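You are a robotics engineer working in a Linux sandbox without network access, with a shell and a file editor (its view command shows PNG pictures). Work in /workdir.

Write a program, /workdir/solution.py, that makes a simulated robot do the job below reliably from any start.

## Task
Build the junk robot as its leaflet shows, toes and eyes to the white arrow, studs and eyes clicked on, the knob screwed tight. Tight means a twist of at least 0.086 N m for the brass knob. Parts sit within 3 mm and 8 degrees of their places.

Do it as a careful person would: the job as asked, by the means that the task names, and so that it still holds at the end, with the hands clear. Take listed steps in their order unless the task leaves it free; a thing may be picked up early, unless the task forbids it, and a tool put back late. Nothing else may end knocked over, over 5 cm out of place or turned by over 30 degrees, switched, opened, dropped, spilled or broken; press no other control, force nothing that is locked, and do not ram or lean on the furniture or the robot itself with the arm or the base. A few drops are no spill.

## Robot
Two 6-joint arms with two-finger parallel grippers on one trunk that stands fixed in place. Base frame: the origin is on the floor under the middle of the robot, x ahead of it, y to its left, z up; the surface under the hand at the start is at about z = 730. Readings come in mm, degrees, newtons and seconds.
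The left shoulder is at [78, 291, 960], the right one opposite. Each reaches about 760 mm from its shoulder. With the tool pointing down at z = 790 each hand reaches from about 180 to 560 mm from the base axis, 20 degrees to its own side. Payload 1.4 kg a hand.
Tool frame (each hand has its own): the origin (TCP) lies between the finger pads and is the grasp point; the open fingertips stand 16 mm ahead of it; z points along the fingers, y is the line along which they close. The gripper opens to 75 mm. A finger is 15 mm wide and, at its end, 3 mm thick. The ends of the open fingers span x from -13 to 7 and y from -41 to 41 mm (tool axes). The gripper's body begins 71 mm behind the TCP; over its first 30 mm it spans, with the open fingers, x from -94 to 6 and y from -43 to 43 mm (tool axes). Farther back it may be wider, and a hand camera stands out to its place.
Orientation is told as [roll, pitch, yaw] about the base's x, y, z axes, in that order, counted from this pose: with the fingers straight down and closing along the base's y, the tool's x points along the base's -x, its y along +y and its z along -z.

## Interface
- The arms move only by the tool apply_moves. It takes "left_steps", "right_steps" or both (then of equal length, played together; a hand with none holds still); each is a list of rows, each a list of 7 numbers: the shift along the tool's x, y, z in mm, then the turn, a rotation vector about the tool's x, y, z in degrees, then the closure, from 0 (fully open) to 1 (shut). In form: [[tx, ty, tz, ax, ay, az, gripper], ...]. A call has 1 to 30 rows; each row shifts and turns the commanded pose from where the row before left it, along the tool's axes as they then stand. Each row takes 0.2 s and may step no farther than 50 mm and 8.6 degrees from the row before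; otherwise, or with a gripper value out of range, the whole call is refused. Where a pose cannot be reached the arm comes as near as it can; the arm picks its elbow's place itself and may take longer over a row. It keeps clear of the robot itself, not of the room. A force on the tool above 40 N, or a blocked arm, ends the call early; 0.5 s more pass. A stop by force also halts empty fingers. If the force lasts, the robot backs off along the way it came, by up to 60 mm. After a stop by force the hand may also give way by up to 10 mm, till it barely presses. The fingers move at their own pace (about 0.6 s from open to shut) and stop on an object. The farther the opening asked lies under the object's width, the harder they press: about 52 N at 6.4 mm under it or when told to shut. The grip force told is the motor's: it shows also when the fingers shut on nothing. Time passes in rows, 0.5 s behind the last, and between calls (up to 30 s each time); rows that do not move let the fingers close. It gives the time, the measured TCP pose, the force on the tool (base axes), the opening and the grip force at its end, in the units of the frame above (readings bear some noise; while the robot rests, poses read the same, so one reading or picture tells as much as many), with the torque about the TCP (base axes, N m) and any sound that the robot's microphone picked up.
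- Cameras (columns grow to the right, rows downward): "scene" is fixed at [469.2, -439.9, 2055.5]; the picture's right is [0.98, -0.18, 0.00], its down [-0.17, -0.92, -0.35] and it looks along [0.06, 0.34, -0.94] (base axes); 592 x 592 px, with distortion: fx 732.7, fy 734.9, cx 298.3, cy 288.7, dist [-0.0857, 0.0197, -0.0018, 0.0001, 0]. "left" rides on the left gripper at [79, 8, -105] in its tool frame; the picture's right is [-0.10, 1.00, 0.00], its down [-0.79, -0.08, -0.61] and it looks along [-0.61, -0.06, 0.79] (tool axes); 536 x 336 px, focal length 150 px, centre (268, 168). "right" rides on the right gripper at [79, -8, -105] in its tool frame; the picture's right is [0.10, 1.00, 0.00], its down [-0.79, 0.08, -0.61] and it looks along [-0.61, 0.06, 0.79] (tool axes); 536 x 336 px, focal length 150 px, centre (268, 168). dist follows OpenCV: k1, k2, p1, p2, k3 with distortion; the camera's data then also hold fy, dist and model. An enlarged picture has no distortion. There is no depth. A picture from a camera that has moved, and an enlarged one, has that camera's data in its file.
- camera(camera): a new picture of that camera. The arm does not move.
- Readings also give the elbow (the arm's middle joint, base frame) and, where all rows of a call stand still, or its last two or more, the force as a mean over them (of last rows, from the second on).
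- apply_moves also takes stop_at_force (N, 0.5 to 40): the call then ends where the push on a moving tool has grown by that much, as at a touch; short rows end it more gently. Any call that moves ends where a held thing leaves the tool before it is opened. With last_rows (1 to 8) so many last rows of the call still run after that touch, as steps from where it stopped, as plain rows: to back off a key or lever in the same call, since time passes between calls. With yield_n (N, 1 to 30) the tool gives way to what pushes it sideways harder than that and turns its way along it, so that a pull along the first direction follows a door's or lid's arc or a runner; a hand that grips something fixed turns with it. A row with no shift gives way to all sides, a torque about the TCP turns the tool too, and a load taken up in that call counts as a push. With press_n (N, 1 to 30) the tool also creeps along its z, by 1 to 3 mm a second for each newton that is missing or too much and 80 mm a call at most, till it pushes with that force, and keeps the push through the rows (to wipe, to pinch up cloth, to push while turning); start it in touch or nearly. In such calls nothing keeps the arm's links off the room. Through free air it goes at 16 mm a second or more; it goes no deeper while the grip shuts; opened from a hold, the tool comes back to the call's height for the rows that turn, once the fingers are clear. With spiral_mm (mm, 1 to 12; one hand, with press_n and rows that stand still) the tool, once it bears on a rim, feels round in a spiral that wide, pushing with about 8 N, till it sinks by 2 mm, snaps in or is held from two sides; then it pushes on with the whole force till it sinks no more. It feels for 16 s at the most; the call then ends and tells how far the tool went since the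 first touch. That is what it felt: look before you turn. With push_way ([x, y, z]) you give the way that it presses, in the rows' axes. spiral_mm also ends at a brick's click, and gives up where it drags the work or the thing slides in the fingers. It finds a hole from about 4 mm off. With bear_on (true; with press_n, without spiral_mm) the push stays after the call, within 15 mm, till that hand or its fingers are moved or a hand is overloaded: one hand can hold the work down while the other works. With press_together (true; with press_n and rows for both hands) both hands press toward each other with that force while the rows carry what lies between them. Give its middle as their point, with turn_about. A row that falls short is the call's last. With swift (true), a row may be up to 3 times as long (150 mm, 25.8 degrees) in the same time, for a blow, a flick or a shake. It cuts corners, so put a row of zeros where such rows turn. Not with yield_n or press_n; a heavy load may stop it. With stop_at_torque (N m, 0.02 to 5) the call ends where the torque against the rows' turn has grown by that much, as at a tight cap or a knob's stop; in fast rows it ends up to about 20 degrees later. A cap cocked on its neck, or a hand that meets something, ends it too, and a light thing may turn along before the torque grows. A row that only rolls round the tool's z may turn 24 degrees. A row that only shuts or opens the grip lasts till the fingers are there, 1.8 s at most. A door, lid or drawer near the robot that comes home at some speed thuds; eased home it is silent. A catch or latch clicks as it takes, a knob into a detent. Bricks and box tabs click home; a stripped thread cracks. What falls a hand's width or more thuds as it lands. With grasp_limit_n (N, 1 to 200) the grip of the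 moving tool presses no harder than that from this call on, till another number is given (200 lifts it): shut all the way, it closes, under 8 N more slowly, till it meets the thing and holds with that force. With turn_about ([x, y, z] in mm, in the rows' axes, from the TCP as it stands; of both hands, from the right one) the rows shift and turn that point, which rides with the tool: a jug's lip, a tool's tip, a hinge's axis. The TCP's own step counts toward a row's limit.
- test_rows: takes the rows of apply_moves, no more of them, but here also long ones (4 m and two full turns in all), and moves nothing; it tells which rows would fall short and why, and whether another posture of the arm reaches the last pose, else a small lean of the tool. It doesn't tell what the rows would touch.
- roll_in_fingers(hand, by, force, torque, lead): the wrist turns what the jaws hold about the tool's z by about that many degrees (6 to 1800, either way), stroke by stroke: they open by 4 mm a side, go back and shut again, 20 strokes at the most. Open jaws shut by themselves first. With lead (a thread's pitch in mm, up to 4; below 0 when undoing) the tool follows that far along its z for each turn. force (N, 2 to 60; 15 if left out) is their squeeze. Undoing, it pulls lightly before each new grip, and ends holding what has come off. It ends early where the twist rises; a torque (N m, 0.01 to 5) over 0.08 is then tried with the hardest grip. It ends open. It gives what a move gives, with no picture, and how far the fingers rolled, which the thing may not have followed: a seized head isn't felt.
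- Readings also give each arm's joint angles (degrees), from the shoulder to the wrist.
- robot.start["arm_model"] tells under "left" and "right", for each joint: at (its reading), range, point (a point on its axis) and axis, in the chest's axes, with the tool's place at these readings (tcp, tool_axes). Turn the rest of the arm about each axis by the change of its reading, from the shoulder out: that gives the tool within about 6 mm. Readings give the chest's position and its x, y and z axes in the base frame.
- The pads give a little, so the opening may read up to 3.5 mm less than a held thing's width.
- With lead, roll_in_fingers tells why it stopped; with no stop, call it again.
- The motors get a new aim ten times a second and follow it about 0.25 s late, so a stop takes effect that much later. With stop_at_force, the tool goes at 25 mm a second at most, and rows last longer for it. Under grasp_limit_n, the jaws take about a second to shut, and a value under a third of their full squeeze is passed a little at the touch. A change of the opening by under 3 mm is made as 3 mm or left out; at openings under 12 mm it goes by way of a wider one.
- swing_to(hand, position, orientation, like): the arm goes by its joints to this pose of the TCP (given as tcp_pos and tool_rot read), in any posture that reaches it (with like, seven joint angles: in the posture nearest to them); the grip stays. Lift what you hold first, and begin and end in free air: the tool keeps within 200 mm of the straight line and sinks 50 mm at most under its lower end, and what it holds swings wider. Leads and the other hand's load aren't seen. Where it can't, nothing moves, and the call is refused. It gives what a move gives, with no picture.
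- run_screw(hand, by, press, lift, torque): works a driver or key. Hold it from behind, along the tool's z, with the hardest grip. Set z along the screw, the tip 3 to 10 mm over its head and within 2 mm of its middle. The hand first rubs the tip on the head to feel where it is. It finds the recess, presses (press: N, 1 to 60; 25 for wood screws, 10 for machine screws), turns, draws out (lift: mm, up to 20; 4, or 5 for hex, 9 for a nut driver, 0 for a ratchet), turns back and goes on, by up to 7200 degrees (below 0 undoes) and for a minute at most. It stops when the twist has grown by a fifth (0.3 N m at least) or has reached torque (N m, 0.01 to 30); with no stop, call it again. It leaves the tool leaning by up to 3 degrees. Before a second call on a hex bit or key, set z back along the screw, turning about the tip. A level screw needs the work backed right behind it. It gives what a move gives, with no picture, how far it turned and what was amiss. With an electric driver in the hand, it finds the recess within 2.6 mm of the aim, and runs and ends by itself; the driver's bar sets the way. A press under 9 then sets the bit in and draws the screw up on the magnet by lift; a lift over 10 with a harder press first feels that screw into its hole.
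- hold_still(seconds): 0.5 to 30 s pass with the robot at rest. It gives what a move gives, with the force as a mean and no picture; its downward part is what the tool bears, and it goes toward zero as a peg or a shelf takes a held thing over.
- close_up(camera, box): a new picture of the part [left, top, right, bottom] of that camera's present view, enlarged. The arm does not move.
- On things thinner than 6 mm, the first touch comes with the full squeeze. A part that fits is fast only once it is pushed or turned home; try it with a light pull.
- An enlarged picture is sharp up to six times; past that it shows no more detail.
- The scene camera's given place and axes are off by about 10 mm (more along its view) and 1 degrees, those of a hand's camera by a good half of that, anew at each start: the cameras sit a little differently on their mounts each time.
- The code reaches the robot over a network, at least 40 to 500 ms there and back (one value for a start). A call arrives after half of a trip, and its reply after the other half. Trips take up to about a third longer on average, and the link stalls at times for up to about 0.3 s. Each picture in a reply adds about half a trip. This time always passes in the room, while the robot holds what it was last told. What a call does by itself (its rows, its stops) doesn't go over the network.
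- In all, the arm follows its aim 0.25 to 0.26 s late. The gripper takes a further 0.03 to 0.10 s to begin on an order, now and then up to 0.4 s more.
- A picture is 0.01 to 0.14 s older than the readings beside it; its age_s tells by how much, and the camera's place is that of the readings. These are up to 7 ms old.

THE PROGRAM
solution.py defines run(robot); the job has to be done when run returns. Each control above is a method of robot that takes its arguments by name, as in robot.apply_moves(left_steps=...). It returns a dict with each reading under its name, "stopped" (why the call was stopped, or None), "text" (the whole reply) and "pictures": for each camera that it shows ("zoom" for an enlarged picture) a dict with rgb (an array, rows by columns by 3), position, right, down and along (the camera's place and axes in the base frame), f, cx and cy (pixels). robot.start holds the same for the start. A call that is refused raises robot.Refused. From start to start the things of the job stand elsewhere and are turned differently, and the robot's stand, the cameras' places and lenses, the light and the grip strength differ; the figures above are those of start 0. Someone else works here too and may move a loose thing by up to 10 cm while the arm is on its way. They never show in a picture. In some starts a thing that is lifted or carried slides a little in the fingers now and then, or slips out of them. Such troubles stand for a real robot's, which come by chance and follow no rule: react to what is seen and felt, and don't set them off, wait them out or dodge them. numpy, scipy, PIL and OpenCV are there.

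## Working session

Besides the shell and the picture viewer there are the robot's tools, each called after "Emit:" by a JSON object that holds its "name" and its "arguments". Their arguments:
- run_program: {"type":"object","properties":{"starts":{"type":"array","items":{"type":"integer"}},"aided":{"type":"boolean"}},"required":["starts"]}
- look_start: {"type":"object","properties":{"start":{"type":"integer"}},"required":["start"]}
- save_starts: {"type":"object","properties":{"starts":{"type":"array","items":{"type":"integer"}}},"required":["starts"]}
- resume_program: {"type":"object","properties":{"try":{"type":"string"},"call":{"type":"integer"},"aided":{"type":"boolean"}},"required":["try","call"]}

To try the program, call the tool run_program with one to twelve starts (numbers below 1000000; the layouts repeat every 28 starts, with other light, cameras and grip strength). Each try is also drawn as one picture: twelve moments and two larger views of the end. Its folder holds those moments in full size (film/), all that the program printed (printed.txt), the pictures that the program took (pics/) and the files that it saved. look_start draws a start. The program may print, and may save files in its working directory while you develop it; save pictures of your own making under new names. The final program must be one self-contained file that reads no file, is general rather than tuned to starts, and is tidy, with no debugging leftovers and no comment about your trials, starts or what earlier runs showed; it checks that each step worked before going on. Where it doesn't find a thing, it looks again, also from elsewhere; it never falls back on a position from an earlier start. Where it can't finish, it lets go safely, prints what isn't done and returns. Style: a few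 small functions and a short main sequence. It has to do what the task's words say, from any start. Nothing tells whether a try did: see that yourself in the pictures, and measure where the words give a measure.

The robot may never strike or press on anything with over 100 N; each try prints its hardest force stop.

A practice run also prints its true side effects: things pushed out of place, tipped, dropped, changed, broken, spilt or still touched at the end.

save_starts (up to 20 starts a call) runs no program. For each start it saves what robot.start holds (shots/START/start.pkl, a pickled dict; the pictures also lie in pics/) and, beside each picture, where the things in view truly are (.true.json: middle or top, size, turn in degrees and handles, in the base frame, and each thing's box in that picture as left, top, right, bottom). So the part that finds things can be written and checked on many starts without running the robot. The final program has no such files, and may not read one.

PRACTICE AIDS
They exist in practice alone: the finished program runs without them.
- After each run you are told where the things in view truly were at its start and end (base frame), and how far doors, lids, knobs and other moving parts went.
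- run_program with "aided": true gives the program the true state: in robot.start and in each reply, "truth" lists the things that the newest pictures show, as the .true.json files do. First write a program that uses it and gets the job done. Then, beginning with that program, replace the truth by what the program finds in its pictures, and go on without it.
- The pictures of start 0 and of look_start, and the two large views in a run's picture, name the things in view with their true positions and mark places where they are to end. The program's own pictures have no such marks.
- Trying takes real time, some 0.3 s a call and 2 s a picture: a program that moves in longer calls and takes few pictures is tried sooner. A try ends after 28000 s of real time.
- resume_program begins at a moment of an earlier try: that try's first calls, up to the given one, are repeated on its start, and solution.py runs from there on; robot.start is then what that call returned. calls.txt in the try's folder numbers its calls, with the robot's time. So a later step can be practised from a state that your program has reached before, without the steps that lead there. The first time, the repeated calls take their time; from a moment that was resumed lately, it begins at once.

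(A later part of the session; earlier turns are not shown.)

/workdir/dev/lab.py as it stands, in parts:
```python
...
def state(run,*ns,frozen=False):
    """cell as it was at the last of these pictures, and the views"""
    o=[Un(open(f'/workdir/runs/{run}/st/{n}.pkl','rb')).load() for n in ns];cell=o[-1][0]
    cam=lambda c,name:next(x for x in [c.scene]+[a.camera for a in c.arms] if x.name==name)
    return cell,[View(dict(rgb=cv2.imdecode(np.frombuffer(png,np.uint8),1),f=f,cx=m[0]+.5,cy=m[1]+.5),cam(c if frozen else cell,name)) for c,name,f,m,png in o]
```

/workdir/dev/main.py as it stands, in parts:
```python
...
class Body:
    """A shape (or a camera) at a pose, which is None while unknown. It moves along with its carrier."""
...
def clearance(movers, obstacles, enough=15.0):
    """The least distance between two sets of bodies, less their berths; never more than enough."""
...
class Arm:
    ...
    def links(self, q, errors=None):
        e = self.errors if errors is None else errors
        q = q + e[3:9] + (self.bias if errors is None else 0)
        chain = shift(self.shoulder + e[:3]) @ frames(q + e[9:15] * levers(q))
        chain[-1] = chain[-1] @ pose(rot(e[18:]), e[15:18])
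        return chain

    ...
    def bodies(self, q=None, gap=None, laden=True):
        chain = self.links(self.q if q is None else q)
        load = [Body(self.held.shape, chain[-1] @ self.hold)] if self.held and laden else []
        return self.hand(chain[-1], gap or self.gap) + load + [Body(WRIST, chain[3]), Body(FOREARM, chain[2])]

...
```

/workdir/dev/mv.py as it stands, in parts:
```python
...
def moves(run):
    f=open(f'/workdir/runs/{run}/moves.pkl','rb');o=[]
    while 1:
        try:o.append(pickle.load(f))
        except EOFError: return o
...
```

```bash
cd /workdir/dev/src; cat 9b_skill.py 9c_seat.py
```

```text
# ---------------------------------------------------------------- handling parts

def locate_hand(cell, arm, point):
    """Correct an arm's pose on the board and the things that its camera sees around a point."""
    view, marks = arm.camera.view(point, 130), [cell.board] + cell.resting()
    fit([view], marks, {arm.camera: spread(1.2, 0.3)}, cell.screens(), (8, 4, 3))
    arm.believe_camera()
    snap("hand", cell, [view], marks)
    notice_changes(cell, view)


def look_at(cell, point, radius, part=None, earlier=()):
    """A picture of a place by the hand that sees it best, from another side than an earlier one. Its camera is a copy."""
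    across = point - earlier[0].camera.T[:3, 3] if earlier else part.T[:3, 2] if part and part.carrier else None
    screens = cell.resting(part) + [cell.board]
    choices = [(*viewpoint(cell, arm, point, across, screens + other.bodies(), other.bodies()), arm)
               for arm, other in (cell.arms, cell.arms[::-1])]
    _, q, arm = max(choices, key=lambda c: c[0])
    if q is None:
        raise Trouble("a part lies where no hand can look at it")
    travel(cell, arm, q)
    locate_hand(cell, arm, point)
    view = arm.camera.view(point, radius)
    view.camera = copy(view.camera)
    return view


def identify(cell, views, guess):
    """The score and the posed kind of part that best explain what two pictures show where a guess lies."""
    def refined(body):
        second = copy(views[1])
        second.camera = copy(second.camera)
        for doubt, reaches in ((1, (30, 10, 5)), (0.5, (8, 4, 3))):
            free = {body: doubt * spread(2, 120 / body.shape.radius), second.camera: doubt * spread(0.7, 0.1)}
            score = fit([views[0], second], [body], free, screens, reaches)[0]
        return score * (0.6 + 0.4 * colour_match([views[0], second], body, screens)), body

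    screens = cell.resting() + [cell.board]
    alike = [k for k in dict.fromkeys(p.shape for p in cell.parts if not p.carrier) if 0.6 < k.radius / guess.shape.radius < 1.6]
    rivals = [body for _, body in proposals(cell, views[0], alike, screens) if overlap(body, guess)]
    trials = [refined(body) for body in rivals + [copy(guess)]]
    for attempt in range(80):
        trials.sort(key=lambda t: -t[0])
        if trials[0][0] > 0.75 - 0.005 * attempt:
            break
        body = copy(trials[RANDOM.integers(min(3, len(trials)))][1])
        flip = [0 * X, X, Y, Z][attempt % 4] * np.pi
        body.T = body.T @ about(body.shape.centre, flip) @ about(body.shape.centre, RANDOM.normal(0, 0.25, 3))
        trials.append(refined(body))
    log("  tried", attempt, [(b.shape.name[-4:], round(float(s), 2), int(angle(b.T[:3, 2], Z) / DEG)) for s, b in trials[:12:2]])
    return max(trials, key=lambda t: t[0])


def examine(cell, part):
    """Look at a part from two sides to settle how it lies, and whether it is what it was taken for."""
    guess, views = Body(part.shape, part.T), []
    for _ in range(2):
        part.T = guess.T
        views.append(look_at(cell, guess.centre, 1.3 * part.shape.radius + 14, part, views))
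    part.T = None
    score, body = identify(cell, views, guess)
    log("examined", part.shape.name, score, body.centre, body.centre - guess.centre)
    snap("exam", cell, views, [body])
    if score < 0.36 or body.shape is not part.shape:
        cell.phantoms.append(guess)
    if score >= 0.36:
        part = min((p for p in [part, *cell.parts] if p.shape is body.shape and not p.carrier), key=lambda p: (p.T is not None, p.sure))
        part.T, part.sure = levelled(cell, body), True


def levelled(cell, body):
    """A body's pose, laid flat on the ground if it is nearly so."""
    up = body.T[:3, 2] * np.sign(body.T[2, 2])
    T = about(body.centre, np.cross(up, Z)) @ body.T
    points = apply(T, body.shape.corners)
    drop = (ground(cell, points) - points[:, 2]).max()
    return shift(Z * drop) @ T if angle(up, Z) < 3.5 * DEG and abs(drop) < 4 else body.T


def look_round(cell, wanted):
    """Bring what is known of the loose parts up to date, searching with the hands while a wanted kind is missing."""
    for arm in cell.arms:
        park(cell, arm)
    view, cell.phantoms = survey(cell), []
    notice_changes(cell, view)
    spots = [[x, y, 0] for y in (-110, 70, -200) for x in (-240, -80, 80, 240)]
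    for spot in apply(cell.board.T, spots + RANDOM.uniform(-30, 30, (12, 3)) * [1, 1, 0]):
        for _ in range(4):
            recognise(cell, view)
            for part in cell.loose():
                if part.T is not None and not part.sure:
                    examine(cell, part)
        if not any(p.T is None and p.shape in wanted for p in cell.parts):
            return
        view = look_at(cell, spot, 110)


def measure(cell, arm, part, doubt):
    """Correct a loose part's pose on a hand's picture of it."""
    if part.T is None:
        raise Trouble(f"the {part.shape.name} has been moved")
    before, view = part.T, arm.camera.view(part.centre, part.shape.radius + 10)
    turn = doubt * min(50 / part.shape.radius, 2)
    free = {part: flat(doubt, turn) if abs(part.T[2, 2]) > 0.9999 else spread(doubt, turn), arm.camera: spread(0.5, 0.15)}
    bodies = [part] + [p for p in cell.resting(part) if p.rides(part)]
    score = fit([view], bodies, free, cell.screens(), (int(doubt * min(14, 500 / part.shape.radius)) + 4, 6, 3))[0]
    arm.believe_camera()
    log("  sees", score, colour_match([view], part, cell.screens()), twist(before, part.T) / spread(1, 1))
    snap("see", cell, [view], bodies)
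    if score < 0.33:
        part.T, part.sure = before, False
        raise Trouble(f"the {part.shape.name} does not lie as expected")


def pick(cell, grip, part):
    """Close the fingers on a part."""
    arm = grip.arm
    spare = next((s for s in (24, 18) if room(cell, grip, part.T, None, s + 4) > 1), 12)
    arm.opening = arm.gap = min(grip.width + spare, 75)
    travel(cell, arm, arm.solve(shift(Z * 25) @ part.T @ grip.local))
    locate_hand(cell, arm, part.centre)
    for height, doubt in ((7, 2.0), (0, 0.7)):
        measure(cell, arm, part, doubt)
        arm.go(shift(Z * height) @ part.T @ grip.local, 10, free=height > 0)
    arm.trim(part.T @ grip.local, [Z * 12], Z, 1.2, 0.9)
    arm.grip(0, grasp_limit_n=70)
    log("  gap", arm.gap, grip.width, arm.force)
    if abs(arm.gap - grip.width) > 4.5:
        raise Trouble(f"the {part.shape.name} is not between the fingers")
    arm.held = part
    part.attach(arm.camera)
    part.T = shift(-arm.T[:3, 1] * (arm.hold @ grip.local)[1, 3]) @ part.T


def check_hold(cell, arm):
    """Measure how the part sits in the fingers."""
    part, before, trials = arm.held, arm.hold, []
    view, start = arm.camera.view(part.centre, part.shape.radius + 10), part.T
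    for doubt in (1, 2, 2, 3, 3):
        part.T = start
        score = fit([view], [part], {part: slipping(arm, doubt)}, cell.screens(), (20 * doubt, 8 * doubt, 6, 3))[0]
        trials.append((score, part.T))
        if score > 0.5:
            break
    score, part.T = max(trials, key=lambda t: t[0])
    log("  hold", len(trials), score, twist(before, arm.hold) / spread(1, 1))
    snap("hold", cell, [view], [part])
    if score < 0.25:
        part.T = start
        raise Trouble(f"the {part.shape.name} has slipped")


def slipping(arm, doubt):
    """The spread of a held part's pose: between the pads it slides and swings more easily than across them."""
    return spread_in(arm.T, [1.5, 0.7, 1.5], np.array([2, 3, 2]) * min(1, 40 / arm.held.shape.radius)) * doubt ** 2


def lift(cell, grip, part):
    log("take", part.shape.name, grip.arm.side, "lean", angle(grip.local[:3, 2], -Z) / DEG * np.sign(-grip.local[2, 0]), part.centre)
    pick(cell, grip, part)
    grip.arm.go(shift(Z * 25) @ grip.arm.T, 12)
    check_hold(cell, grip.arm)
    grip.local = inv(grip.arm.hold)


def let_go(cell, arm, carrier=None):
    """Open the fingers as far as there is room."""
    part, gap = arm.held, arm.gap
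    part.attach(carrier)
    arm.held = None
    arm.grip(next((gap + s for s in (18, 12) if clearance(fingers(arm.T, gap + s + 3), cell.resting(part)) > 0), gap + 8))


def withdraw(cell, arm):
    """Draw a hand back into the open."""
    way = escape(arm, arm.q, cell.fixed + cell.resting() + cell.other(arm).bodies())[1:]
    if way:
        arm.glide(way, 10)


def lay_down(cell, arm, T):
    part = arm.held
    travel(cell, arm, arm.solve(shift(Z * 18) @ T @ inv(arm.hold)))
    locate_hand(cell, arm, part.centre)
    check_hold(cell, arm)
    arm.go(shift(-Z) @ T @ inv(arm.hold), 7, free=False)
    log("  laid", twist(T, part.T) / spread(1, 1), arm.force)
    let_go(cell, arm)
    part.T, part.regrips = shift((part.centre - apply(T, part.shape.centre)) * [1, 1, 0]) @ T, part.regrips + 1
    withdraw(cell, arm)
    measure(cell, arm, part, 2.0)


def drag(cell, part, arm, start, end):
    """Draw a part along under a fingertip, then look where it has got to."""
    log("drag", part.shape.name, arm.side, start[:3, 3], end[:3, 3], arm.solve(start) / DEG)
    arm.opening = arm.gap = 1.0
    travel(cell, arm, arm.solve(shift(Z * 22) @ start))
    locate_hand(cell, arm, part.centre)
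    before = part.T
    measure(cell, arm, part, 2.0)
    moved = shift(apply(part.T @ inv(before), start[:3, 3]) - start[:3, 3])
    arm.go(shift(Z * 7) @ moved @ start, 8)
    arm.trim(shift(Z * 7) @ moved @ start, [Z * 16], Z, 1.5, 6)
    arm.go(shift(Z * -14) @ moved @ start, 8, free=False)
    log("  down", twist(moved @ start, arm.T)[:3], arm.force)
    snap("drag", cell, [arm.camera.view(part.centre, 80)], [part])
    arm.glide([arm.solve(shift(step - Z * 14) @ moved @ start) for step in np.linspace(0, twist(start, end)[:3], 6)], 8, False)
    log("  drawn", twist(moved @ end, arm.T)[:3], arm.force)
    snap("drag", cell, [arm.camera.view(part.centre, 80)], [part])
    arm.go(shift(Z * 45) @ arm.T, 12)
    part.T = None
    look_round(cell, [part.shape])


def turn_stand(cell, turn):
    """Slide the stand round on the spot."""
    stand, goal = cell.stand, heading(cell.stand.T[:, 0]) + turn
    for _ in range(6):
        wanted = wrap(goal - heading(stand.T[:, 0]))
        if abs(wanted) < 7 * DEG:
            return
        grip, turn = turning_grip(cell, wanted)
        log("turn stand", grip.arm.side, turn / DEG, wanted / DEG)
        pick(cell, grip, stand)
        arm, start, tool = grip.arm, stand.T, grip.arm.T
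        arm.glide([arm.solve(about(start[:3, 3], Z * t) @ tool) for t in np.linspace(0, turn, 9)[1:]], 12, False)
        let_go(cell, arm)
        stand.T = pose(rot(Z * heading(stand.T[:, 0])), [*stand.T[:2, 3], start[2, 3]])
        measure(cell, arm, stand, 2.5)
        withdraw(cell, arm)
    raise Trouble("the stand does not turn")
# ---------------------------------------------------------------- putting parts on

def look_at_work(cell, arm, seat):
    """Measure, with both hands' cameras, where the held part's hole is from the tip of the peg."""
    part, watcher = arm.held, cell.other(arm)
    views = [a.camera.view(part.T[:3, 3], 55 if part.shape is TIN else 34) for a in (arm, watcher)]
    bodies = [part, seat.host] + [p for p in cell.resting(seat.host) if p.rides(cell.stand)]
    if fit(views[:1], [part], {part: slipping(arm, 0.4)}, cell.screens(), (12, 5, 3))[0] < 0.3:
        check_hold(cell, arm)
    fit(views, bodies, {arm.camera: spread(0.8, 0.25)}, cell.screens(), (20, 6))
    free = {part: spread(0.5, 0.4 if part.shape is TIN else 1), arm.camera: spread(0.5, 0.1), watcher.camera: spread(0.8, 0.1)}
    if seat.host.carrier:
        free[seat.host] = spread([0.3, 0.3, 0.2], [0.4, 0.4, 1])
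    scores = fit(views, bodies, free, cell.screens(), (10, 5, 3, 3))
    arm.believe_camera()
    log("  work", scores[:2], apply(inv(seat.at(seat.peg)), part.T[:3, 3]), np.cross(seat.at()[:3, 2], part.T[:3, 2]) / DEG, arm.force)
    snap("work", cell, views, bodies)
    return apply(inv(seat.at(seat.peg)), part.T[:3, 3])


def squared(part, seat, out):
    """The pose on the seat's axis that is nearest to how the part is turned now."""
    T = seat.at(out)
    return T @ pose(rot(Z * heading((inv(T) @ part.T)[:, 0]))) if part.shape.swing else T


def bring(cell, grip, seat):
    """Carry the held part to just off the tip of its peg. Returns how far out it is to be let go."""
    arm, part = grip.arm, grip.arm.held
    cost, turn, release = mountings(cell, grip, part, seat)
    log("  mounting", cost, release)
    if turn is None:
        raise Trouble(f"the {part.shape.name} cannot be seated as it is held")
    postures = [arm.solve(seat.at(out) @ turn @ grip.local) for out in (seat.peg + 12, release)]
    if turn[2, 2] < 0:
        part.T = part.T @ about(part.shape.centre, Y * np.pi)
    tip = seat.at(seat.peg)[:3, 3]
    watch(cell, cell.other(arm), arm, postures, tip)
    travel(cell, arm, postures[0])
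    check_hold(cell, arm)
    for a in cell.arms:
        locate_hand(cell, a, tip)
    return release


def line_up(cell, arm, seat):
    """Trim the wrist until a stroke of one joint takes the held part onto the peg: that stroke for a mm, and its length."""
    part = arm.held
    holes = [-19 * X, 19 * X] if part.shape is TIN else [0 * X]
    for n in range(7):
        at, before, axis = look_at_work(cell, arm, seat), arm.q, seat.at()[:3, 2]
        stroke, way = arm.stroke(arm.q, arm.hold[:3, 3], -axis)
        if n < 3 and (norm(at[:2]) > 9 or at[2] > 20 or angle(axis, part.T[:3, 2]) > 2.5 * DEG):
            arm.go(shift(-13 * way) @ squared(part, seat, seat.peg) @ inv(arm.hold), 8)
            continue
        goal = arm.solve(squared(part, seat, seat.peg - 0.5) @ inv(arm.hold)) - stroke * max(at[2], 6)
        arm.trim(arm.tool(goal), apply(arm.hold, holes), way, 0.35 + 0.2 * (n > 0), 4)
        if arm.q is before:
            break
    return stroke, apply(inv(seat.at(seat.peg)), part.T[:3, 3])[2]


def thread(cell, arm, seat):
    """Start the held part onto its peg."""
    for attempt in range(4):
        stroke, length = line_up(cell, arm, seat)
        arm.glide([arm.q + stroke * (length + 8)], 4, False)
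        at = look_at_work(cell, arm, seat)
        if at[2] < -1.5 and norm(at[:2]) < 1.2 - at[2] / 5:
            return
        arm.glide([arm.q - stroke * (12 - at[2])], 6, False)
    raise Trouble(f"the {seat.kind.name} does not go onto its peg")


def slide(cell, arm, seat, release):
    """Move the held part along its peg until it is no farther out than that, and leave it there."""
    out = release + (1 if seat.level else 5)
    try:
        for beyond in (4, 8, 12):
            arm.go(squared(arm.held, seat, out - beyond) @ inv(arm.hold), 6, free=False)
            if look_at_work(cell, arm, seat)[2] + seat.peg < out:
                break
        if not seat.kind.swing and seat.kind is not TIN:
            arm.trim(seat.at() @ inv(arm.hold), apply(arm.hold, [20 * X, -20 * X]), Z, 0.8, 100)
    finally:
        let_go(cell, arm, seat.host)
    withdraw(cell, arm)


def put_on(cell, grip, seat):
    release = bring(cell, grip, seat)
    thread(cell, grip.arm, seat)
    seat.part = grip.arm.held
    slide(cell, grip.arm, seat, release)


def misfit(cell, seat):
    """Look at the part on a seat: how far out along the peg it is, and by how much it is turned."""
    part, trials = seat.part, []
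    built = [p for p in cell.resting(part) if p.rides(cell.stand)]
    for outs in ([0], np.arange(0, seat.peg + 2, 4)):
        middle, views = apply(seat.at(np.mean(outs)), part.shape.centre), []
        for _ in range(2):
            views.append(look_at(cell, middle, part.shape.radius + 18 + max(outs) / 2, part, views))
            fit(views[-1:], built, {views[-1].camera: spread(0.6, 0.15)}, [part], (10, 5, 3))
        for out in outs:
            body = Body(part.shape, squared(part, seat, out) if part.shape.plain else seat.at(out))
            free = {body: spread_in(body.T, [0.3, 0.3, 1.5], [1, 1, 5])} | {view.camera: spread(0.2, 0.03) for view in views}
            score = fit(views, [body] + built, free, reaches=(18, 6, 3))[0]
            trials.append((score * np.sqrt(colour_match(views, body, built)), body.T))
        score, part.T = max(trials, key=lambda t: t[0])
        off = inv(seat.at()) @ part.T
        log("  seat", score, off[:3, 3], rotvec(off[:3, :3]) / DEG)
        snap("seat", cell, views, [part] + built)
        if score > 0.33:
            return off[2, 3], 0 if part.shape.plain else heading(off[:, 0])
    part.carrier = part.local = seat.part = None
    raise Trouble(f"the {seat.kind.name} is not on its peg")


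def adjust(cell, seat):
    """Take hold of a part on its peg again and move it home."""
    grips = free_grips(cell, seat.part, 6)
    if not grips:
        raise Trouble(f"the {seat.kind.name} cannot be reached on its peg")
    grip = min(grips, key=lambda g: g[0])[1]
    pick(cell, grip, seat.part)
    slide(cell, grip.arm, seat, 0)


def fetch(cell, seat):
    """Get a part for a seat into a hand, so held that it can be put on."""
    for _ in range(8):
        part, grip, place = next_move(cell, seat)
        if grip is None:
            drag(cell, part, *best_drag(cell, part))
            continue
        lift(cell, grip, part)
        if place is None:
            return grip
        lay_down(cell, grip.arm, place)
    raise Trouble(f"no way to take the {seat.kind.name}")


def mount(cell, seat):
    """Bring a part onto a seat and see to it that it is home."""
    if not seat.part:
        if seat.level or seat.kind in (SHOE, HEAD):
            turn_stand(cell, best_turn(cell, seat))
        put_on(cell, fetch(cell, seat), seat)
    for _ in range(3):
        out, turn = misfit(cell, seat)
        if out < 1.5 and abs(turn) < 4.5 * DEG:
            return
        adjust(cell, seat)
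    raise Trouble(f"the {seat.kind.name} is not home")


def recover(cell, kind):
    """After a mishap: free the hands and see where everything is."""
    for arm in cell.arms:
        if arm.opening == 0:
            arm.grip(0)
            if arm.held and arm.gap < 2:
                arm.held.carrier = arm.held.local = arm.held = None
            elif arm.held is cell.stand:
                let_go(cell, arm)
            elif arm.held:
                lay_down(cell, arm, way_aside(cell, arm.held, [(0, Grip(arm, inv(arm.hold), arm.gap))])[1])
            else:
                arm.grip(arm.gap + 14)
    look_round(cell, [kind])


def persist(cell, kind, step, *arguments):
    """Try a step until it has worked."""
    for attempt in range(7):
        try:
            if attempt:
                recover(cell, kind)
            return step(cell, *arguments)
        except Trouble as trouble:
            print(f"{kind.name}: {trouble}")
    raise Trouble(f"gave up on the {kind.name}")
```

```bash
cd /workdir/dev/src; cat 8_find.py; cat ../lab.py ../../solution.py ../smoke.py ../ed.py ../mv.py
```

```text
# ---------------------------------------------------------------- finding things

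def ground(cell, points):
    """Height of the board or the table under each point."""
    on_board = (abs(apply(inv(cell.board.T), points)[..., :2]) < BOARD.pieces[0].half[:2]).all(-1)
    return cell.board.T[2, 3] - 12 * ~on_board


def ray(view, pixels):
    u = (pixels - view.middle) / view.f
    return np.concatenate([u, np.ones_like(u[..., :1])], -1) @ view.camera.T[:3, :3].T


def settle(cell, body, eye):
    """Slide a body along the line of sight until it lies on what is under it."""
    sight = (body.centre - eye) / (body.centre - eye)[2]
    for _ in range(3):
        points = apply(body.T, np.vstack([body.shape.cloud, body.shape.corners]))
        body.T = shift(sight * (ground(cell, points) - points[:, 2]).max()) @ body.T


def paint(view, bodies, canvas, values=None, corner=0, scale=1):
    """Draw the bodies' pieces on a canvas from far to near."""
    pieces = [(apply(b.T, p.corners), p.colour) for b in bodies for p in b.shape.pieces]
    depths = [apply(inv(view.camera.T), corners)[:, 2].min() for corners, _ in pieces]
    for n in np.argsort(depths)[::-1]:
        if depths[n] > 5:
            hull = cv2.convexHull(np.rint((view.pixels(pieces[n][0]) - corner) * scale * 8).astype(np.int32))
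            cv2.fillConvexPoly(canvas, hull, values[pieces[n][1]] if values else 1, shift=3)
    return canvas


def ways_to_lie(cell, kind, place):
    """Orientations that a part may have at a place: resting on a face, or leaning over the board's edge."""
    out = abs(apply(inv(cell.board.T), place)[:2]) - BOARD.pieces[0].half[:2]
    outward = cell.board.T[:3, out.argmax()] * np.sign(apply(inv(cell.board.T), place)[out.argmax()])
    leans = [a for a in (11, 28, 45, 60) if abs(out.max()) < kind.radius * (1 + (kind is LIMB)) and a * kind.radius < 1150]
    for lean, rest in [(0, r) for r in kind.rests] + [(a, r) for a in leans for r in kind.rests if abs(r[2, 2]) > 0.99 or a < 15]:
        count = 1 if kind.plain and abs(rest[2, 2]) > 0.99 else int(np.clip(kind.radius * 1.3, 18, 60))
        yield lean, [rot(np.cross(Z, outward) * lean * DEG) @ rot(Z * 2 * np.pi * n / count) @ rest for n in range(count)]


def best_guesses(cell, view, maps, kind, frame):
    """For each way to lie, the pose in which a kind of part covers the colours in a frame of the picture best."""
    eye, sight = view.camera.T[:3, 3], ray(view, frame[:2] + frame[2:] / 2)
    place = eye + sight * (cell.board.T[2, 3] + min(kind.centre[2], 30) - eye[2]) / sight[2]
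    density = view.f / apply(inv(view.camera.T), place)[2]
    scale = min(1, (10 + 0.45 * kind.radius) / kind.radius / density)
    half = int(1.2 * kind.radius * density * scale) + 4
    reach = half + int(0.4 * half + (frame[2:].max() / 3 + 35 * density * (kind.radius > 40)) * scale)
    corner = view.pixels(place) - reach / scale
    names = sorted({p.colour for p in kind.pieces} - {"any"})
    crops = [cv2.warpAffine(maps[n], np.c_[2 * np.eye(2), -corner] * scale, (2 * reach, 2 * reach)) for n in names]
    values, guesses = {n: k + 1 for k, n in enumerate(names + ["any"])}, []
    for lean, turns in ways_to_lie(cell, kind, place):
        trials = []
        for R in turns:
            body = Body(kind, pose(R, place - R @ kind.centre))
            stamp = paint(view, [body], np.zeros((2 * half, 2 * half), np.uint8), values,
                          view.pixels(place) - half / scale, scale)
            masks = [np.float32(stamp == values[n]) for n in names]
            masks = [m / np.sqrt(m.sum() + 9) / sum(np.sqrt(k.sum()) for k in masks) for m in masks]
            rim = np.float32((cv2.dilate(stamp, np.ones((5, 5))) > 0) & (stamp == 0))
            masks[names.index(kind.pieces[0].colour)] -= 0.8 * rim / rim.sum()
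            match = sum(cv2.matchTemplate(c, np.float32(m), cv2.TM_CCORR) for c, m in zip(crops, masks))
            _, score, _, at = cv2.minMaxLoc(match)
            body.T = shift(eye + ray(view, corner + np.add(at, half) / scale) * view.f / density - place) @ body.T
            trials.append((score, lean, body))
        trials.sort(key=lambda t: -t[0])
        opposite = [t for t in trials if np.trace(t[2].T[:3, :3].T @ trials[0][2].T[:3, :3]) < 0]
        guesses += trials[:1] + opposite[:1]
    top = max(g[0] for g in guesses)
    return sorted([g for g in guesses if g[0] > max(0.3, top - 0.15)], key=lambda g: g[1] / 500 - g[0])[:6]


def colour_maps(cell, view, kinds, screens):
    """For each colour of these kinds, where the picture (at half size) shows it, apart from known things."""
    sight = ray(view, np.dstack(np.meshgrid(*[np.arange(0, n, 8) for n in view.size])))
    eye = view.camera.T[:3, 3]
    below = apply(inv(cell.board.T), eye + sight * (cell.board.T[2, 3] - eye[2]) / np.minimum(sight[..., 2:], -0.01))
    known = paint(view, [b for b in screens if b is not cell.board], np.zeros(view.size[::-1], np.uint8))
    free = cv2.dilate(known, np.ones((3, 3)))[::2, ::2] == 0
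    table = (abs(below[..., :2]) < [420, 230 + 120 * (TIN in kinds)]).all(-1)
    free &= table.repeat(4, 0).repeat(4, 1)[:free.shape[0], :free.shape[1]]
    tint = tints(view.smooth[::2, ::2] * view.camera.gain)
    return {name: np.float32(likeness(tint, COLOURS[name]) * free) for name in {p.colour for k in kinds for p in k.pieces}}


def credit(views, body, screens, edge_score):
    """How believable a fitted pose is; most parts lie as they are meant to."""
    up = abs(body.T[2, 2]) if body.shape.ends_alike else body.T[2, 2]
    return edge_score * np.sqrt(colour_match(views, body, screens)) - 0.03 * (up < 0.999) - 0.03 * (up < 0.75)


def proposals(cell, view, kinds, screens):
    """Scored poses for parts of these kinds in one picture."""
    maps, found = colour_maps(cell, view, kinds, screens), []
    for kind in kinds:
        mask = sum(maps[piece.colour] for piece in kind.pieces[:1 + (kind is REEL)]) > 0.5
        mask = cv2.morphologyEx(np.uint8(mask), cv2.MORPH_OPEN, np.ones((2, 2)))
        for blob in cv2.connectedComponentsWithStats(cv2.dilate(mask, np.ones((2, 2))))[2][1:] * [2, 2, 2, 2, 4]:
            depth = (cell.board.T[2, 3] - view.camera.T[2, 3]) / ray(view, blob[:2] + blob[2:4] / 2)[2]
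            if not 0.6 * kind.pieces[0].radius < np.sqrt(blob[4]) * depth / view.f < 3 * kind.radius:
                continue
            for _, lean, body in best_guesses(cell, view, maps, kind, blob[:4]):
                tilt = 0.12 if lean or 0.1 < abs(body.T[2, 2]) < 0.99 else 1e-4
                for reaches in ((int(3 * view.f / depth) + 4, 4), (3, 3)):
                    settle(cell, body, view.camera.T[:3, 3])
                    score = fit([view], [body], {body: [1.5, 1.5, 0.01, tilt, tilt, 0.1]}, screens, reaches)[0]
                found.append((credit([view], body, screens, score), body))
    return found


def overlap(a, b):
    return any(p.distance(apply(inv(b.T) @ a.T, [q.centre for q in a.shape.pieces])).min() < 1
               for p in b.shape.pieces) or clearance([a], [b]) < -3


def recognise(cell, view):
    """Give a pose to each part that has none and that shows in a picture."""
    for large in (True, False):
        kinds = [k for k in dict.fromkeys(p.shape for p in cell.parts if p.T is None) if (k.radius > 30) == large]
        for score, body in sorted(proposals(cell, view, kinds, cell.screens()) if kinds else [], key=lambda f: -f[0]):
            lost = [p for p in cell.parts if p.T is None and p.shape is body.shape]
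            taken = cell.resting() + [p for p in cell.phantoms if p.shape is body.shape]
            if lost and score > 0.3 and not any(overlap(body, p) for p in taken):
                lost[0].T, lost[0].sure = body.T, score > 0.5 and body.T[2, 2] > 0.9999 and not on_edge(cell, body)
                log("found", body.shape.name, score, body.centre, np.arccos(body.T[2, 2].clip(-1, 1)) / DEG, lost[0].sure)


def on_edge(cell, body):
    return np.ptp(ground(cell, apply(body.T, body.shape.corners))) > 0


def notice_changes(cell, view):
    """Forget the poses of those loose parts that a picture does not show where they were."""
    for part in cell.loose():
        size = part.shape.radius * view.f / norm(part.centre - view.camera.T[:3, 3])
        if size < 8 or not view.inside(view.pixels(part.centre), size):
            continue
        body, screens = Body(part.shape, part.T), [b for b in cell.screens() if b is not part]
        if (len(surface(view, body, screens)[1]) > 0.5 * len(surface(view, body, [])[1]) + 5
                and colour_match([view], body, screens) < 0.2
                and fit([view], [body], {body: spread(1, 1)}, screens, (5, 3))[0] < 0.3):
            log("gone", part.shape.name, part.centre)
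            part.T = None


def survey(cell):
    """One sharp picture of the board and its surroundings, joined from enlarged ones."""
    camera = cell.scene
    spots = camera.pixels(apply(cell.board.T, [[x, y, z] for x in range(-380, 400, 20) for y in range(-220, 240, 20)
                                               for z in (0, 100 * (abs(x) < 260 and abs(y) < 170))]))
    spots = spots[((spots > 0) & (spots < camera.size)).all(1)]
    side = max(camera.data["f"] * 250 / norm(cell.board.centre - camera.T[:3, 3]), camera.size[0] / 6.2)
    tiles = [camera.zoom(spots.min(0) + (n + 0.5) * side, side * 0.53) for n in np.unique((spots - spots.min(0)) // side, axis=0)]
    f = min(t.f for t in tiles)
    middle = np.max([t.middle * f / t.f for t in tiles], 0)
    size = (middle + np.max([(t.size - t.middle) * f / t.f for t in tiles], 0)).astype(int)
    rgb = np.zeros((*size[::-1], 3), np.uint8)
    for t in tiles:
        warp = np.c_[np.eye(2) * f / t.f, middle - t.middle * f / t.f]
        cv2.warpAffine(t.rgb, warp, size, rgb, cv2.INTER_LINEAR, cv2.BORDER_TRANSPARENT)
    return View({"rgb": rgb, "f": f, "cx": middle[0] + 0.5, "cy": middle[1] + 0.5}, camera)


def find_board(cell):
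    """The board's pose, roughly: where a grey rectangle of its size lies on the green table."""
    view, step = View(cell.scene.data, cell.scene), 6
    places = np.dstack(np.meshgrid(np.arange(50, 900, step), np.arange(-450, 550, step), BOARD_LEVEL))
    red, blue, light = tints(view.colours(cell.scene.pixels(places)))
    green, lit = -(red + blue) / 2, (light > -0.7) & view.inside(cell.scene.pixels(places))
    grey = np.float32(np.sign(np.percentile(green[lit], 90) - 0.065 - green) * lit)
    trials = []
    for turn in np.arange(-90, 90, 2) * DEG:
        offsets = np.dstack(np.meshgrid(*[np.arange(-60, 61) * step] * 2)) @ rot(Z * turn)[:2, :2]
        outside = (abs(offsets) - BOARD.pieces[0].half[:2]).max(2)
        _, score, _, at = cv2.minMaxLoc(cv2.filter2D(grey, -1, np.select([abs(outside + 20) < 20, abs(outside - 20) < 20], [1.0, -1.0])))
        trials.append((score, pose(rot(Z * turn), places[at[1], at[0]])))
    T = max(trials, key=lambda t: t[0])[1]
    T = T if T[:3, 1] @ T[:3, 3] > 0 else T @ pose(rot(Z * np.pi))
    cell.board = Body(BOARD, T)
    cell.fixed += [cell.board, Body(TABLE, T), Body(SURROUNDS, T)]


def balance(cell, view):
    """Set a camera's gain so that the board looks middle grey."""
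    view.camera.gain *= 128 / np.median(surface(view, cell.board, cell.screens())[0], 0)


def align_scene(cell):
    """Correct the scene camera's pose on the board's edges, then find the parts."""
    whole, start, trials = cell.scene.view(cell.board.centre, 360), cell.scene.T, []
    for _ in range(4):
        cell.scene.T = start
        score = fit([whole], [cell.board], {cell.scene: [7, 7, 15, .012, .012, .015]}, cell.screens(), (40, 12, 4, 3))
        trials.append((score[0], cell.scene.T))
    cell.scene.T = max(trials, key=lambda t: t[0])[1]
    view = survey(cell)
    log("board", fit([view], [cell.board], {cell.scene: [5, 5, 8, .004, .004, .002]}, cell.screens(), (6, 4, 3)))
    balance(cell, view)
    recognise(cell, view)
"""dev harness: call counting, checkpoints, overlays"""
from dv import *
import traceback,io
cv2.setNumThreads(1)
SHAPES={id(v):k for k,v in vars(main).items() if isinstance(v,Shape)}
class Bot:
    def __init__(s,robot): s._r=robot;s.n=0;s.start=robot.start;s.Refused=robot.Refused;s.clock=0;s.last=None
    def __getattr__(s,name):
        def f(**k):
            s.n+=1
            try: r=getattr(s._r,name)(**k)
            except s.Refused: print('REFUSED',name,{a:np.round(b,2).tolist() if 'steps' in a else b for a,b in k.items()});raise
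            s.clock=r.get('clock',s.clock);s.last=r
            for l in r['text'].split('\n'):
                if any(w in l.lower() for w in('sound','heard','click','thud','crack')): print(f'#{s.n} SOUND',l[:200])
            return r
        return f
BOT=None
class Pk(pickle.Pickler):
    def persistent_id(s,o): return 'bot' if isinstance(o,Bot) else SHAPES.get(id(o)) if isinstance(o,Shape) else None
class Un(pickle.Unpickler):
    def persistent_load(s,k): return BOT if k=='bot' else getattr(main,k)
def ckpt(*o):
    Pk(open(f'ck{BOT.n}.pkl','wb')).dump((BOT.n,o));print(f'== ckpt {BOT.n} clock {BOT.clock:.0f} cpu {time.process_time():.0f} real {time.time()-T0:.0f}',flush=True)
def load(path):
    n,o=Un(open(path,'rb')).load()
    if BOT: BOT.n=n
    return o
def begin(robot):
    global BOT,T0;BOT=Bot(robot);T0=time.time();os.makedirs('ov',exist_ok=True);os.makedirs('st',exist_ok=True);return BOT
def _snap(tag,cell,views,bodies):
    Image.fromarray(np.hstack([label(draw(v,bodies,cell.screens())[:336],f'{BOT.n} {tag}') for v in views])).save(f'ov/{BOT.n:04}_{tag}.jpg',quality=88)
def _log(*a): print(f'#{BOT.n if BOT else 0}',*[np.round(x,2) if isinstance(x,(float,np.floating,np.ndarray)) else x for x in a],flush=True)
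main.snap=snap=_snap;main.log=log=_log
def pack(v): return dict(rgb=v.rgb,f=v.f,cx=v.middle[0]+.5,cy=v.middle[1]+.5,T=v.camera.T.copy(),cam=v.camera.name,gain=v.camera.gain.copy())

_play,_glide=Arm.play,Arm.glide
def _rec(x): pickle.dump(x,open('moves.pkl','ab'))
def play(s,commands,**o):
    q,t=s.q,s.told;r=_play(s,commands,**o)
    _rec(dict(n=BOT.n,side=s.side,q0=q,told=t,cmd=np.array(commands),q1=s.q,f=s.force,m=r[s.side+'_moment'],held=s.held and s.held.shape.name,o=o,by=sys._getframe(1).f_code.co_name,goal=getattr(s,'_goal',None),lead=s.lead.copy(),stopped=r['stopped']));s._goal=None
    return r
def glide(s,way,*a,**o):
    s._goal=(way[-1],a,o);return _glide(s,way,*a,**o)
Arm.play,Arm.glide=play,glide
def resume(robot,path):
    global CELL;begin(robot);cell,seats=load('/workdir/runs/'+path);CELL=cell
    return cell,seats

_zoom=Camera.zoom;CELL=None
_init=Cell.__init__
def init(s,r):
    global CELL;_init(s,r);CELL=s
Cell.__init__=init
class Pk2(Pk):
    def persistent_id(s,o): return 'Z' if isinstance(o,np.ndarray) and o.size>50000 else Pk.persistent_id(s,o)
def zoom(s,*a):
    v=_zoom(s,*a)
    if CELL and os.path.isdir('st'):
        Pk2(open(f'st/{BOT.n}.pkl','wb')).dump((CELL,s.name,v.f,v.middle,cv2.imencode('.png',v.rgb)[1].tobytes()))
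    return v
Camera.zoom=zoom
def state(run,*ns,frozen=False):
    """cell as it was at the last of these pictures, and the views"""
    o=[Un(open(f'/workdir/runs/{run}/st/{n}.pkl','rb')).load() for n in ns];cell=o[-1][0]
    cam=lambda c,name:next(x for x in [c.scene]+[a.camera for a in c.arms] if x.name==name)
    return cell,[View(dict(rgb=cv2.imdecode(np.frombuffer(png,np.uint8),1),f=f,cx=m[0]+.5,cy=m[1]+.5),cam(c if frozen else cell,name)) for c,name,f,m,png in o]
import sys; sys.path.insert(0,'/workdir/dev')
from lab import *
def run(robot):
  try:
    cell=get_ready(begin(robot));seats=leaflet(cell);ckpt(cell,seats)
    w=wrap(heading(cell.arms[1].shoulder-cell.stand.centre)-heading(-cell.stand.T[:,1]));turn_stand(cell,w*(abs(w)>.3))
    for s in seats[:7]:
        persist(cell,s.kind,mount,s);ckpt(cell,seats)
  except Exception: traceback.print_exc(limit=-4,file=sys.stdout)
  print(' '*1500)
"""kinematic fake robot that shows the believed world: catches python errors"""
from t_plan import *
import lab
RGB={n:tuple(float(x) for x in np.clip(np.exp(np.array([c[0],0,c[1]])-(c[0]+c[1])/3+np.clip((c[3]+c[4])/2,-1.5,1))*140-12,0,255)) for n,c in COLOURS.items()}
class Sim:
    Refused=KeyError
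    def __init__(s,k):
        s.cell=world(k);s.start=Fake(k).start;s.q={a.side:a.q for a in s.cell.arms};s.c=dict(s.q);s.gap=dict(left=75,right=75);s.last={}
    def reply(s,**k):
        r=dict(stopped=None,text='',clock=0,**k)
        for a in s.cell.arms:
            T=frames(s.q[a.side])[-1];r.update({a.side+'_tcp_pos':T[:3,3]+a.shoulder,a.side+'_tool_rot':Rotation.from_matrix(T[:3,:3]@DOWN).as_euler('xyz',degrees=True),a.side+'_finger_gap':s.gap[a.side],a.side+'_contact_force':[0,0,0],a.side+'_moment':[0,0,0],a.side+'_grasp_force':0})
        return r
    def swing_to(s,hand,**k): s.c[hand]=s.q[hand];return s.reply()
    def hold_still(s,**k): return s.reply()
    def apply_moves(s,**k):
        for a in s.cell.arms:
            for r in k.get(a.side+'_steps',[]):
                r=np.array(r);assert norm(r[:3])<50 and norm(r[3:6])<8.6 and 0<=r[6]<=1,r
                c=s.c[a.side]=joints(frames(s.c[a.side])[-1]@pose(rot(r[3:6]*DEG),r[:3]));s.q[a.side]=np.clip(s.q[a.side],c-FRICTION,c+FRICTION);g=75*(1-r[6])
                if g<s.gap[a.side] and not a.held:
                    P=np.vstack([apply(inv(a.tool(s.q[a.side]))@p.T,p.shape.skin[:,:3]) for p in s.cell.resting()]);P=P[(abs(P[:,1])<s.gap[a.side]/2)&(P[:,2]<16)&(P[:,2]>-20)&(abs(P[:,0])<7)]
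                    g=max(g,np.ptp(P[:,1]) if len(P) else 0)
                if not a.held or g>s.gap[a.side]: s.gap[a.side]=g
        return s.reply()
    def close_up(s,camera,box):
        cam={'scene':s.cell.scene,'left':s.cell.arms[0].camera,'right':s.cell.arms[1].camera}[camera];z=cam.size[0]/(box[2]-box[0]);d=cam.data
        p=dict(rgb=np.full((*cam.size[::-1],3),(80,110,90),np.uint8),f=d['f']*z,cx=(d['cx']-box[0])*z,cy=(d['cy']-box[1])*z);v=View(p,cam)
        s.last.update({q:q.T for q in s.cell.parts if q.T is not None})
        paint(v,[s.cell.board],p['rgb'],RGB);paint(v,[b for b in s.cell.screens() if b is not s.cell.board]+[Body(q.shape,shift([-30,-20,0])@s.last[q]) for q in s.cell.parts if q.T is None],p['rgb'],RGB|{'any':(170,110,70)})
        return s.reply(pictures={'zoom':p})
_fit=main.fit
def fit(views,bodies,free,*a,**k):
    L=[b.local for b in free];r=_fit(views,bodies,free,*a,**k)
    if sys._getframe(1).f_code.co_name in('proposals','examine'): return r
    for b,l in zip(free,L): b.local=l
    return np.maximum(r,.9)
main.fit=fit
_cm=main.colour_match
main.colour_match=lambda *a:_cm(*a) if sys._getframe(1).f_code.co_name in('credit','examine') else max(_cm(*a),.5)
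def fake(k):
    s=Sim(k);os.makedirs('/workdir/tmp/smoke',exist_ok=True);os.chdir('/workdir/tmp/smoke');bot=begin(s);main.snap=lambda*a:0;lab._rec=lambda x:0;main.log=lab._log
    for o in [s.cell.scene,*s.cell.arms,*[a.camera for a in s.cell.arms]]: o.robot=bot
    for a in s.cell.arms: park(s.cell,a)
    return s.cell
if __name__=='__main__':
    cell=fake(int(sys.argv[1]));seats=leaflet(cell);a,b=map(int,sys.argv[2:4])
    for s in seats[:a]: s.part=p=cell.loose(s.kind)[0];p.T=s.at();p.attach(s.host)
    cell.parts[5].sure=False;look_round(cell,[SHOE])
    for s in seats[a:b]: mount(cell,s)
    adjust(cell,s)
    print('smoke ok')
import glob,re
def rep(old,new,count=1):
    hits=[f for f in sorted(glob.glob('/workdir/dev/src/*.py')) if old in open(f).read()]
    assert len(hits)==1,(old,hits)
    s=open(hits[0]).read();assert count==0 or s.count(old)==count,(old,s.count(old));open(hits[0],'w').write(s.replace(old,new))
def func(name,new,cls=False):
    """replace a top-level def/class (or a method) by new text"""
    ind='    ' if cls else ''
    pat=re.compile(r'^'+ind+r'(def|class) '+name+r'\b.*?(?=^(?:'+(r'    \S|' if cls else '')+r'\S)|\Z)',re.S|re.M)
    hits=[f for f in sorted(glob.glob('/workdir/dev/src/*.py')) if pat.search(open(f).read())]
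    assert len(hits)==1,(name,hits)
    s=open(hits[0]).read();assert len(pat.findall(s))==1,name
    open(hits[0],'w').write(pat.sub(lambda m:(new.strip('\n')+('\n\n' if cls else '\n\n\n')) if new else '',s))
from lab import *
np.set_printoptions(precision=2,suppress=True,linewidth=200)
def moves(run):
    f=open(f'/workdir/runs/{run}/moves.pkl','rb');o=[]
    while 1:
        try:o.append(pickle.load(f))
        except EOFError: return o
if __name__=='__main__':
  a,b=map(int,sys.argv[2:4])
  for m in moves(sys.argv[1]):
    if a<=m['n']<=b:
        if m['by']=='glide': print(m['n'],m['side'][0],'G',len(m['cmd']),'want',(m['goal'][0]-m['q0'])/DEG,'miss',(m['q1']-m['goal'][0])/DEG,'lag',(m['cmd'][-2]-m['q1'])/DEG,m['f'])
        elif m['by']=='nudge' and len(sys.argv)>4: print(m['n'],m['side'][0],'N  want',(m['cmd'][1]-m['q0']-m['lead'].mean(0))/DEG,'got',(m['q1']-m['q0'])/DEG,'pulse',(m['cmd'][0]-m['q0'])/DEG,m['f'])
```

```bash
cd /workdir; ls runs/019_start9; sed -n 66,76p runs/019_start9/calls.txt | cut -c1-400; cd dev; python3 mv.py 019_start9 60 76; python3 - <<'E'
from mv import *
for m in moves('019_start9'):
    if m['n']==70:
        print(m['q0']/DEG); print(m['cmd']/DEG); print(m['q1']/DEG)
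E
```

```text
calls.txt
film
film.png
moves.pkl
ov
pics
printed.txt
solution.py
st
66 129.1 s apply_moves
67 129.3 s close_up
68 132.7 s apply_moves
69 132.8 s close_up
70 138.9 s apply_moves
71 139.0 s close_up
72 143.6 s apply_moves
73 143.8 s close_up
74 148.4 s apply_moves
75 148.6 s close_up
76 150.0 s apply_moves
60 r G 9 want [ -5.99  14.83 -45.98  52.07   7.04   9.46] miss [ 0.02 -0.06 -0.11 -0.01 -0.05 -0.09] lag [-0.48  1.31 -0.61  0.62  0.88  1.07] [-0.6 -0.3 -0.6]
62 r G 7 want [ -3.27 -12.08  23.45 -28.82  -0.   -13.26] miss [ 0.04 -0.08  0.13  0.33 -0.84  0.26] lag [-0.51 -1.29  0.79 -1.42  0.76 -0.95] [-0.1  0.6 -0.7]
64 r G 13 want [ -9.48  16.89 -18.23   9.64  36.45 -46.35] miss [ 0.1  -0.41  0.76 -0.19 -0.7   0.28] lag [-0.59  1.69 -1.42  0.81  1.56 -1.1 ] [-1.7 -1.7 -1.3]
66 r G 12 want [-26.6   14.23 -20.9   46.12  37.41 -69.86] miss [-0.33 -0.92  1.2  -0.85 -0.72  0.72] lag [-0.21  2.4  -2.15  1.56  1.88 -1.68] [-1.  -0.9 -0.6]
68 r G 12 want [ -2.6  -19.13  25.85 -39.76 -20.5   47.82] miss [ 0.31  0.5   0.04 -0.6   0.07  0.23] lag [-0.69 -1.83  0.81 -0.66 -1.07  0.79] [ 1.  -0.2  0.4]
70 r G 29 want [ 58.5   23.62 -21.77  32.19 -91.02 148.86] miss [ -3.48  -1.15   1.55  -2.28   6.34 -10.34] lag [ 4.01  2.94 -2.81  3.29 -7.38 11.24] [-0.3 -4.8  0.6]
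72 r G 17 want [ -2.06 -28.08  47.87 -79.7   25.96 -73.07] miss [-5.05  1.54 -4.82  9.82  8.8  -0.53] lag [  4.52  -3.12   5.66 -10.77  -7.34  -0.73] [-0.1 -0.9  0.1]
74 r G 16 want [ -0.09  31.36 -77.42  90.68 -13.19  68.03] miss [ -3.41  11.23 -17.12   0.15   3.95  -6.79] lag [ 3.62 -9.14 15.56  1.16 -5.29  7.99] [-3.2 -5.6 -3.4]
76 r G 10 want [-15.88 -34.34  40.86 -10.46   5.53 -23.14] miss [ 15.56  37.45 -44.27   8.01  -4.8   22.56] lag [-15.79 -39.33  45.4   -9.27   5.96 -23.55] [ -9.5 -14.3  -7. ]
[ 12.71  23.83   8.89  25.34  37.77 -47.12]
[[ 12.98  24.77   8.15  25.86  37.35 -46.76]
 [ 15.58  26.56   6.76  27.64  33.09 -40.26]
 [ 17.92  27.5    5.89  28.93  29.45 -34.31]
 [ 20.26  28.45   5.02  30.21  25.81 -28.35]
 [ 22.6   29.39   4.15  31.5   22.17 -22.4 ]
 [ 24.94  30.34   3.27  32.79  18.53 -16.44]
 [ 27.28  31.28   2.4   34.08  14.88 -10.49]
 [ 29.62  32.23   1.53  35.36  11.24  -4.53]
 [ 31.96  33.17   0.66  36.65   7.6    1.42]
 [ 34.3   34.12  -0.21  37.94   3.96   7.38]
 [ 36.64  35.06  -1.08  39.23   0.32  13.33]
 [ 38.98  36.01  -1.95  40.51  -3.32  19.28]
 [ 41.32  36.95  -2.82  41.8   -6.96  25.24]
 [ 43.66  37.9   -3.69  43.09 -10.6   31.19]
 [ 46.    38.84  -4.56  44.38 -14.24  37.15]
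 [ 48.34  39.78  -5.43  45.66 -17.88  43.1 ]
 [ 50.68  40.73  -6.31  46.95 -21.52  49.06]
 [ 53.02  41.67  -7.18  48.24 -25.16  55.01]
 [ 55.36  42.62  -8.05  49.53 -28.8   60.97]
 [ 57.7   43.56  -8.92  50.81 -32.44  66.92]
 [ 60.04  44.51  -9.79  52.1  -36.08  72.87]
 [ 62.38  45.45 -10.66  53.39 -39.73  78.83]
 [ 64.72  46.4  -11.53  54.68 -43.37  84.78]
 [ 67.06  47.34 -12.4   55.96 -47.01  90.74]
 [ 69.4   48.29 -13.27  57.25 -50.65  96.69]
 [ 71.74  49.23 -14.14  58.54 -54.29 102.65]
 [ 71.74  49.23 -14.14  58.54 -54.29 102.65]
 [ 71.74  49.23 -14.14  58.54 -54.29 102.65]
 [ 71.21  47.55 -13.1   57.56 -53.04 101.56]]
[ 67.73  46.29 -11.34  55.24 -46.91  91.4 ]
```

```bash
cd /workdir/dev; python3 - <<'E'
from mv import *
for run in ['019_start0','019_start1','019_start4','019_start5','017_start0','017_start1','017_start4']:
  n=0
  for m in moves(run):
    if m['by']=='glide' and abs(m['q1']-m['goal'][0]).max()>3*DEG and n<3:
        n+=1
        print(run,m['n'],m['side'],m['held'],m['q0']/DEG,m['goal'][0]/DEG,(m['q1']-m['goal'][0])/DEG,m['f'],m['goal'][1:])
cell,v=state('019_start9',71)
a=cell.arms[1];o=cell.arms[0]
print(a.T[:3,3],a.camera.T[:3,3],a.links(a.q)[:,:3,3],o.links(o.q)[:,:3,3])
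for b in a.bodies(): print([round(clearance([b],[x],200)) for x in cell.fixed[:1]+o.bodies()+[Body(UPPER_ARM,o.links(o.q)[1])]])
E
```

```text
019_start1 177 right None [ 18.69  63.49 -30.45  20.95  27.22 -31.56] [ 65.99  46.11  -5.32  43.05   2.76 -18.07] [ -5.17 -30.11   5.9   -8.01   2.09   1.6 ] [-2.  -2.9 -0.8] ((33,), {})
019_start1 180 right None [ 60.82  16.     0.58  35.04   4.85 -16.47] [ 56.16  28.4   26.06  24.76   3.15 -12.22] [ -5.48 -26.89   5.34  -7.85   4.76   4.35] [ 1.2  1.2 -0.5] ((33,), {})
019_start1 183 right None [50.68  1.52 31.4  16.91  7.91 -7.87] [ 35.87  30.32  20.39  28.74   4.65 -20.  ] [ -7.46 -22.79   6.79  -8.64  14.99   5.52] [ 1.4  2.1 -1. ] ((33,), {})
017_start1 164 left None [-68.59  59.18  -5.23  70.36  30.19  34.25] [-68.77  63.    -7.47  67.67  29.15  33.05] [-0.14 -1.38 -0.13  5.19  1.47  0.84] [ 1.7 -2.9  5.1] ((10, True), {})
017_start1 166 left None [-68.91  61.63  -7.6   72.86  30.62  33.89] [-68.85  64.41  -8.31  67.17  28.8   32.75] [-0.   -0.96 -0.34  7.63  1.96  0.84] [ 0.3 -0.3  7.3] ((10, False), {})
017_start4 93 left iron stand [-19.24  49.7   -9.67  52.89   0.14  24.93] [-10.59  45.04  -0.96  48.94  -0.9  -61.84] [ -5.64   5.63 -10.87   4.74   3.04  67.1 ] [0.2 2.2 0.2] ((12, False), {})
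[344.84  74.12 829.13] [213.06 120.12 840.02] [[  95.91 -281.18  957.95]
 [ 103.54 -262.7   957.95]
 [ 176.49  -85.93 1139.96]
 [ 265.78  130.45 1045.99]
 [ 263.05  123.84  972.34]
 [ 263.05  123.84  972.34]
 [ 344.84   74.12  829.13]] [[  95.92  319.45  958.99]
 [ 101.39  338.69  958.99]
 [  70.72  230.8  1197.98]
 [ 137.67  466.28 1258.73]
 [ 143.23  485.84 1187.58]
 [ 143.23  485.84 1187.58]
 [ 144.24  487.21 1015.76]]
[166, 200, 200, 200, 200, 200, 200, 200, 200]
[129, 200, 200, 200, 200, 200, 200, 200, 200]
[67, 200, 200, 200, 200, 200, 200, 200, 149]
[70, 200, 200, 200, 200, 200, 200, 200, 200]
[41, 200, 200, 200, 200, 200, 200, 200, 186]
[66, 200, 200, 181, 196, 172, 200, 173, 120]
[76, 200, 200, 200, 200, 200, 200, 152, 121]
```

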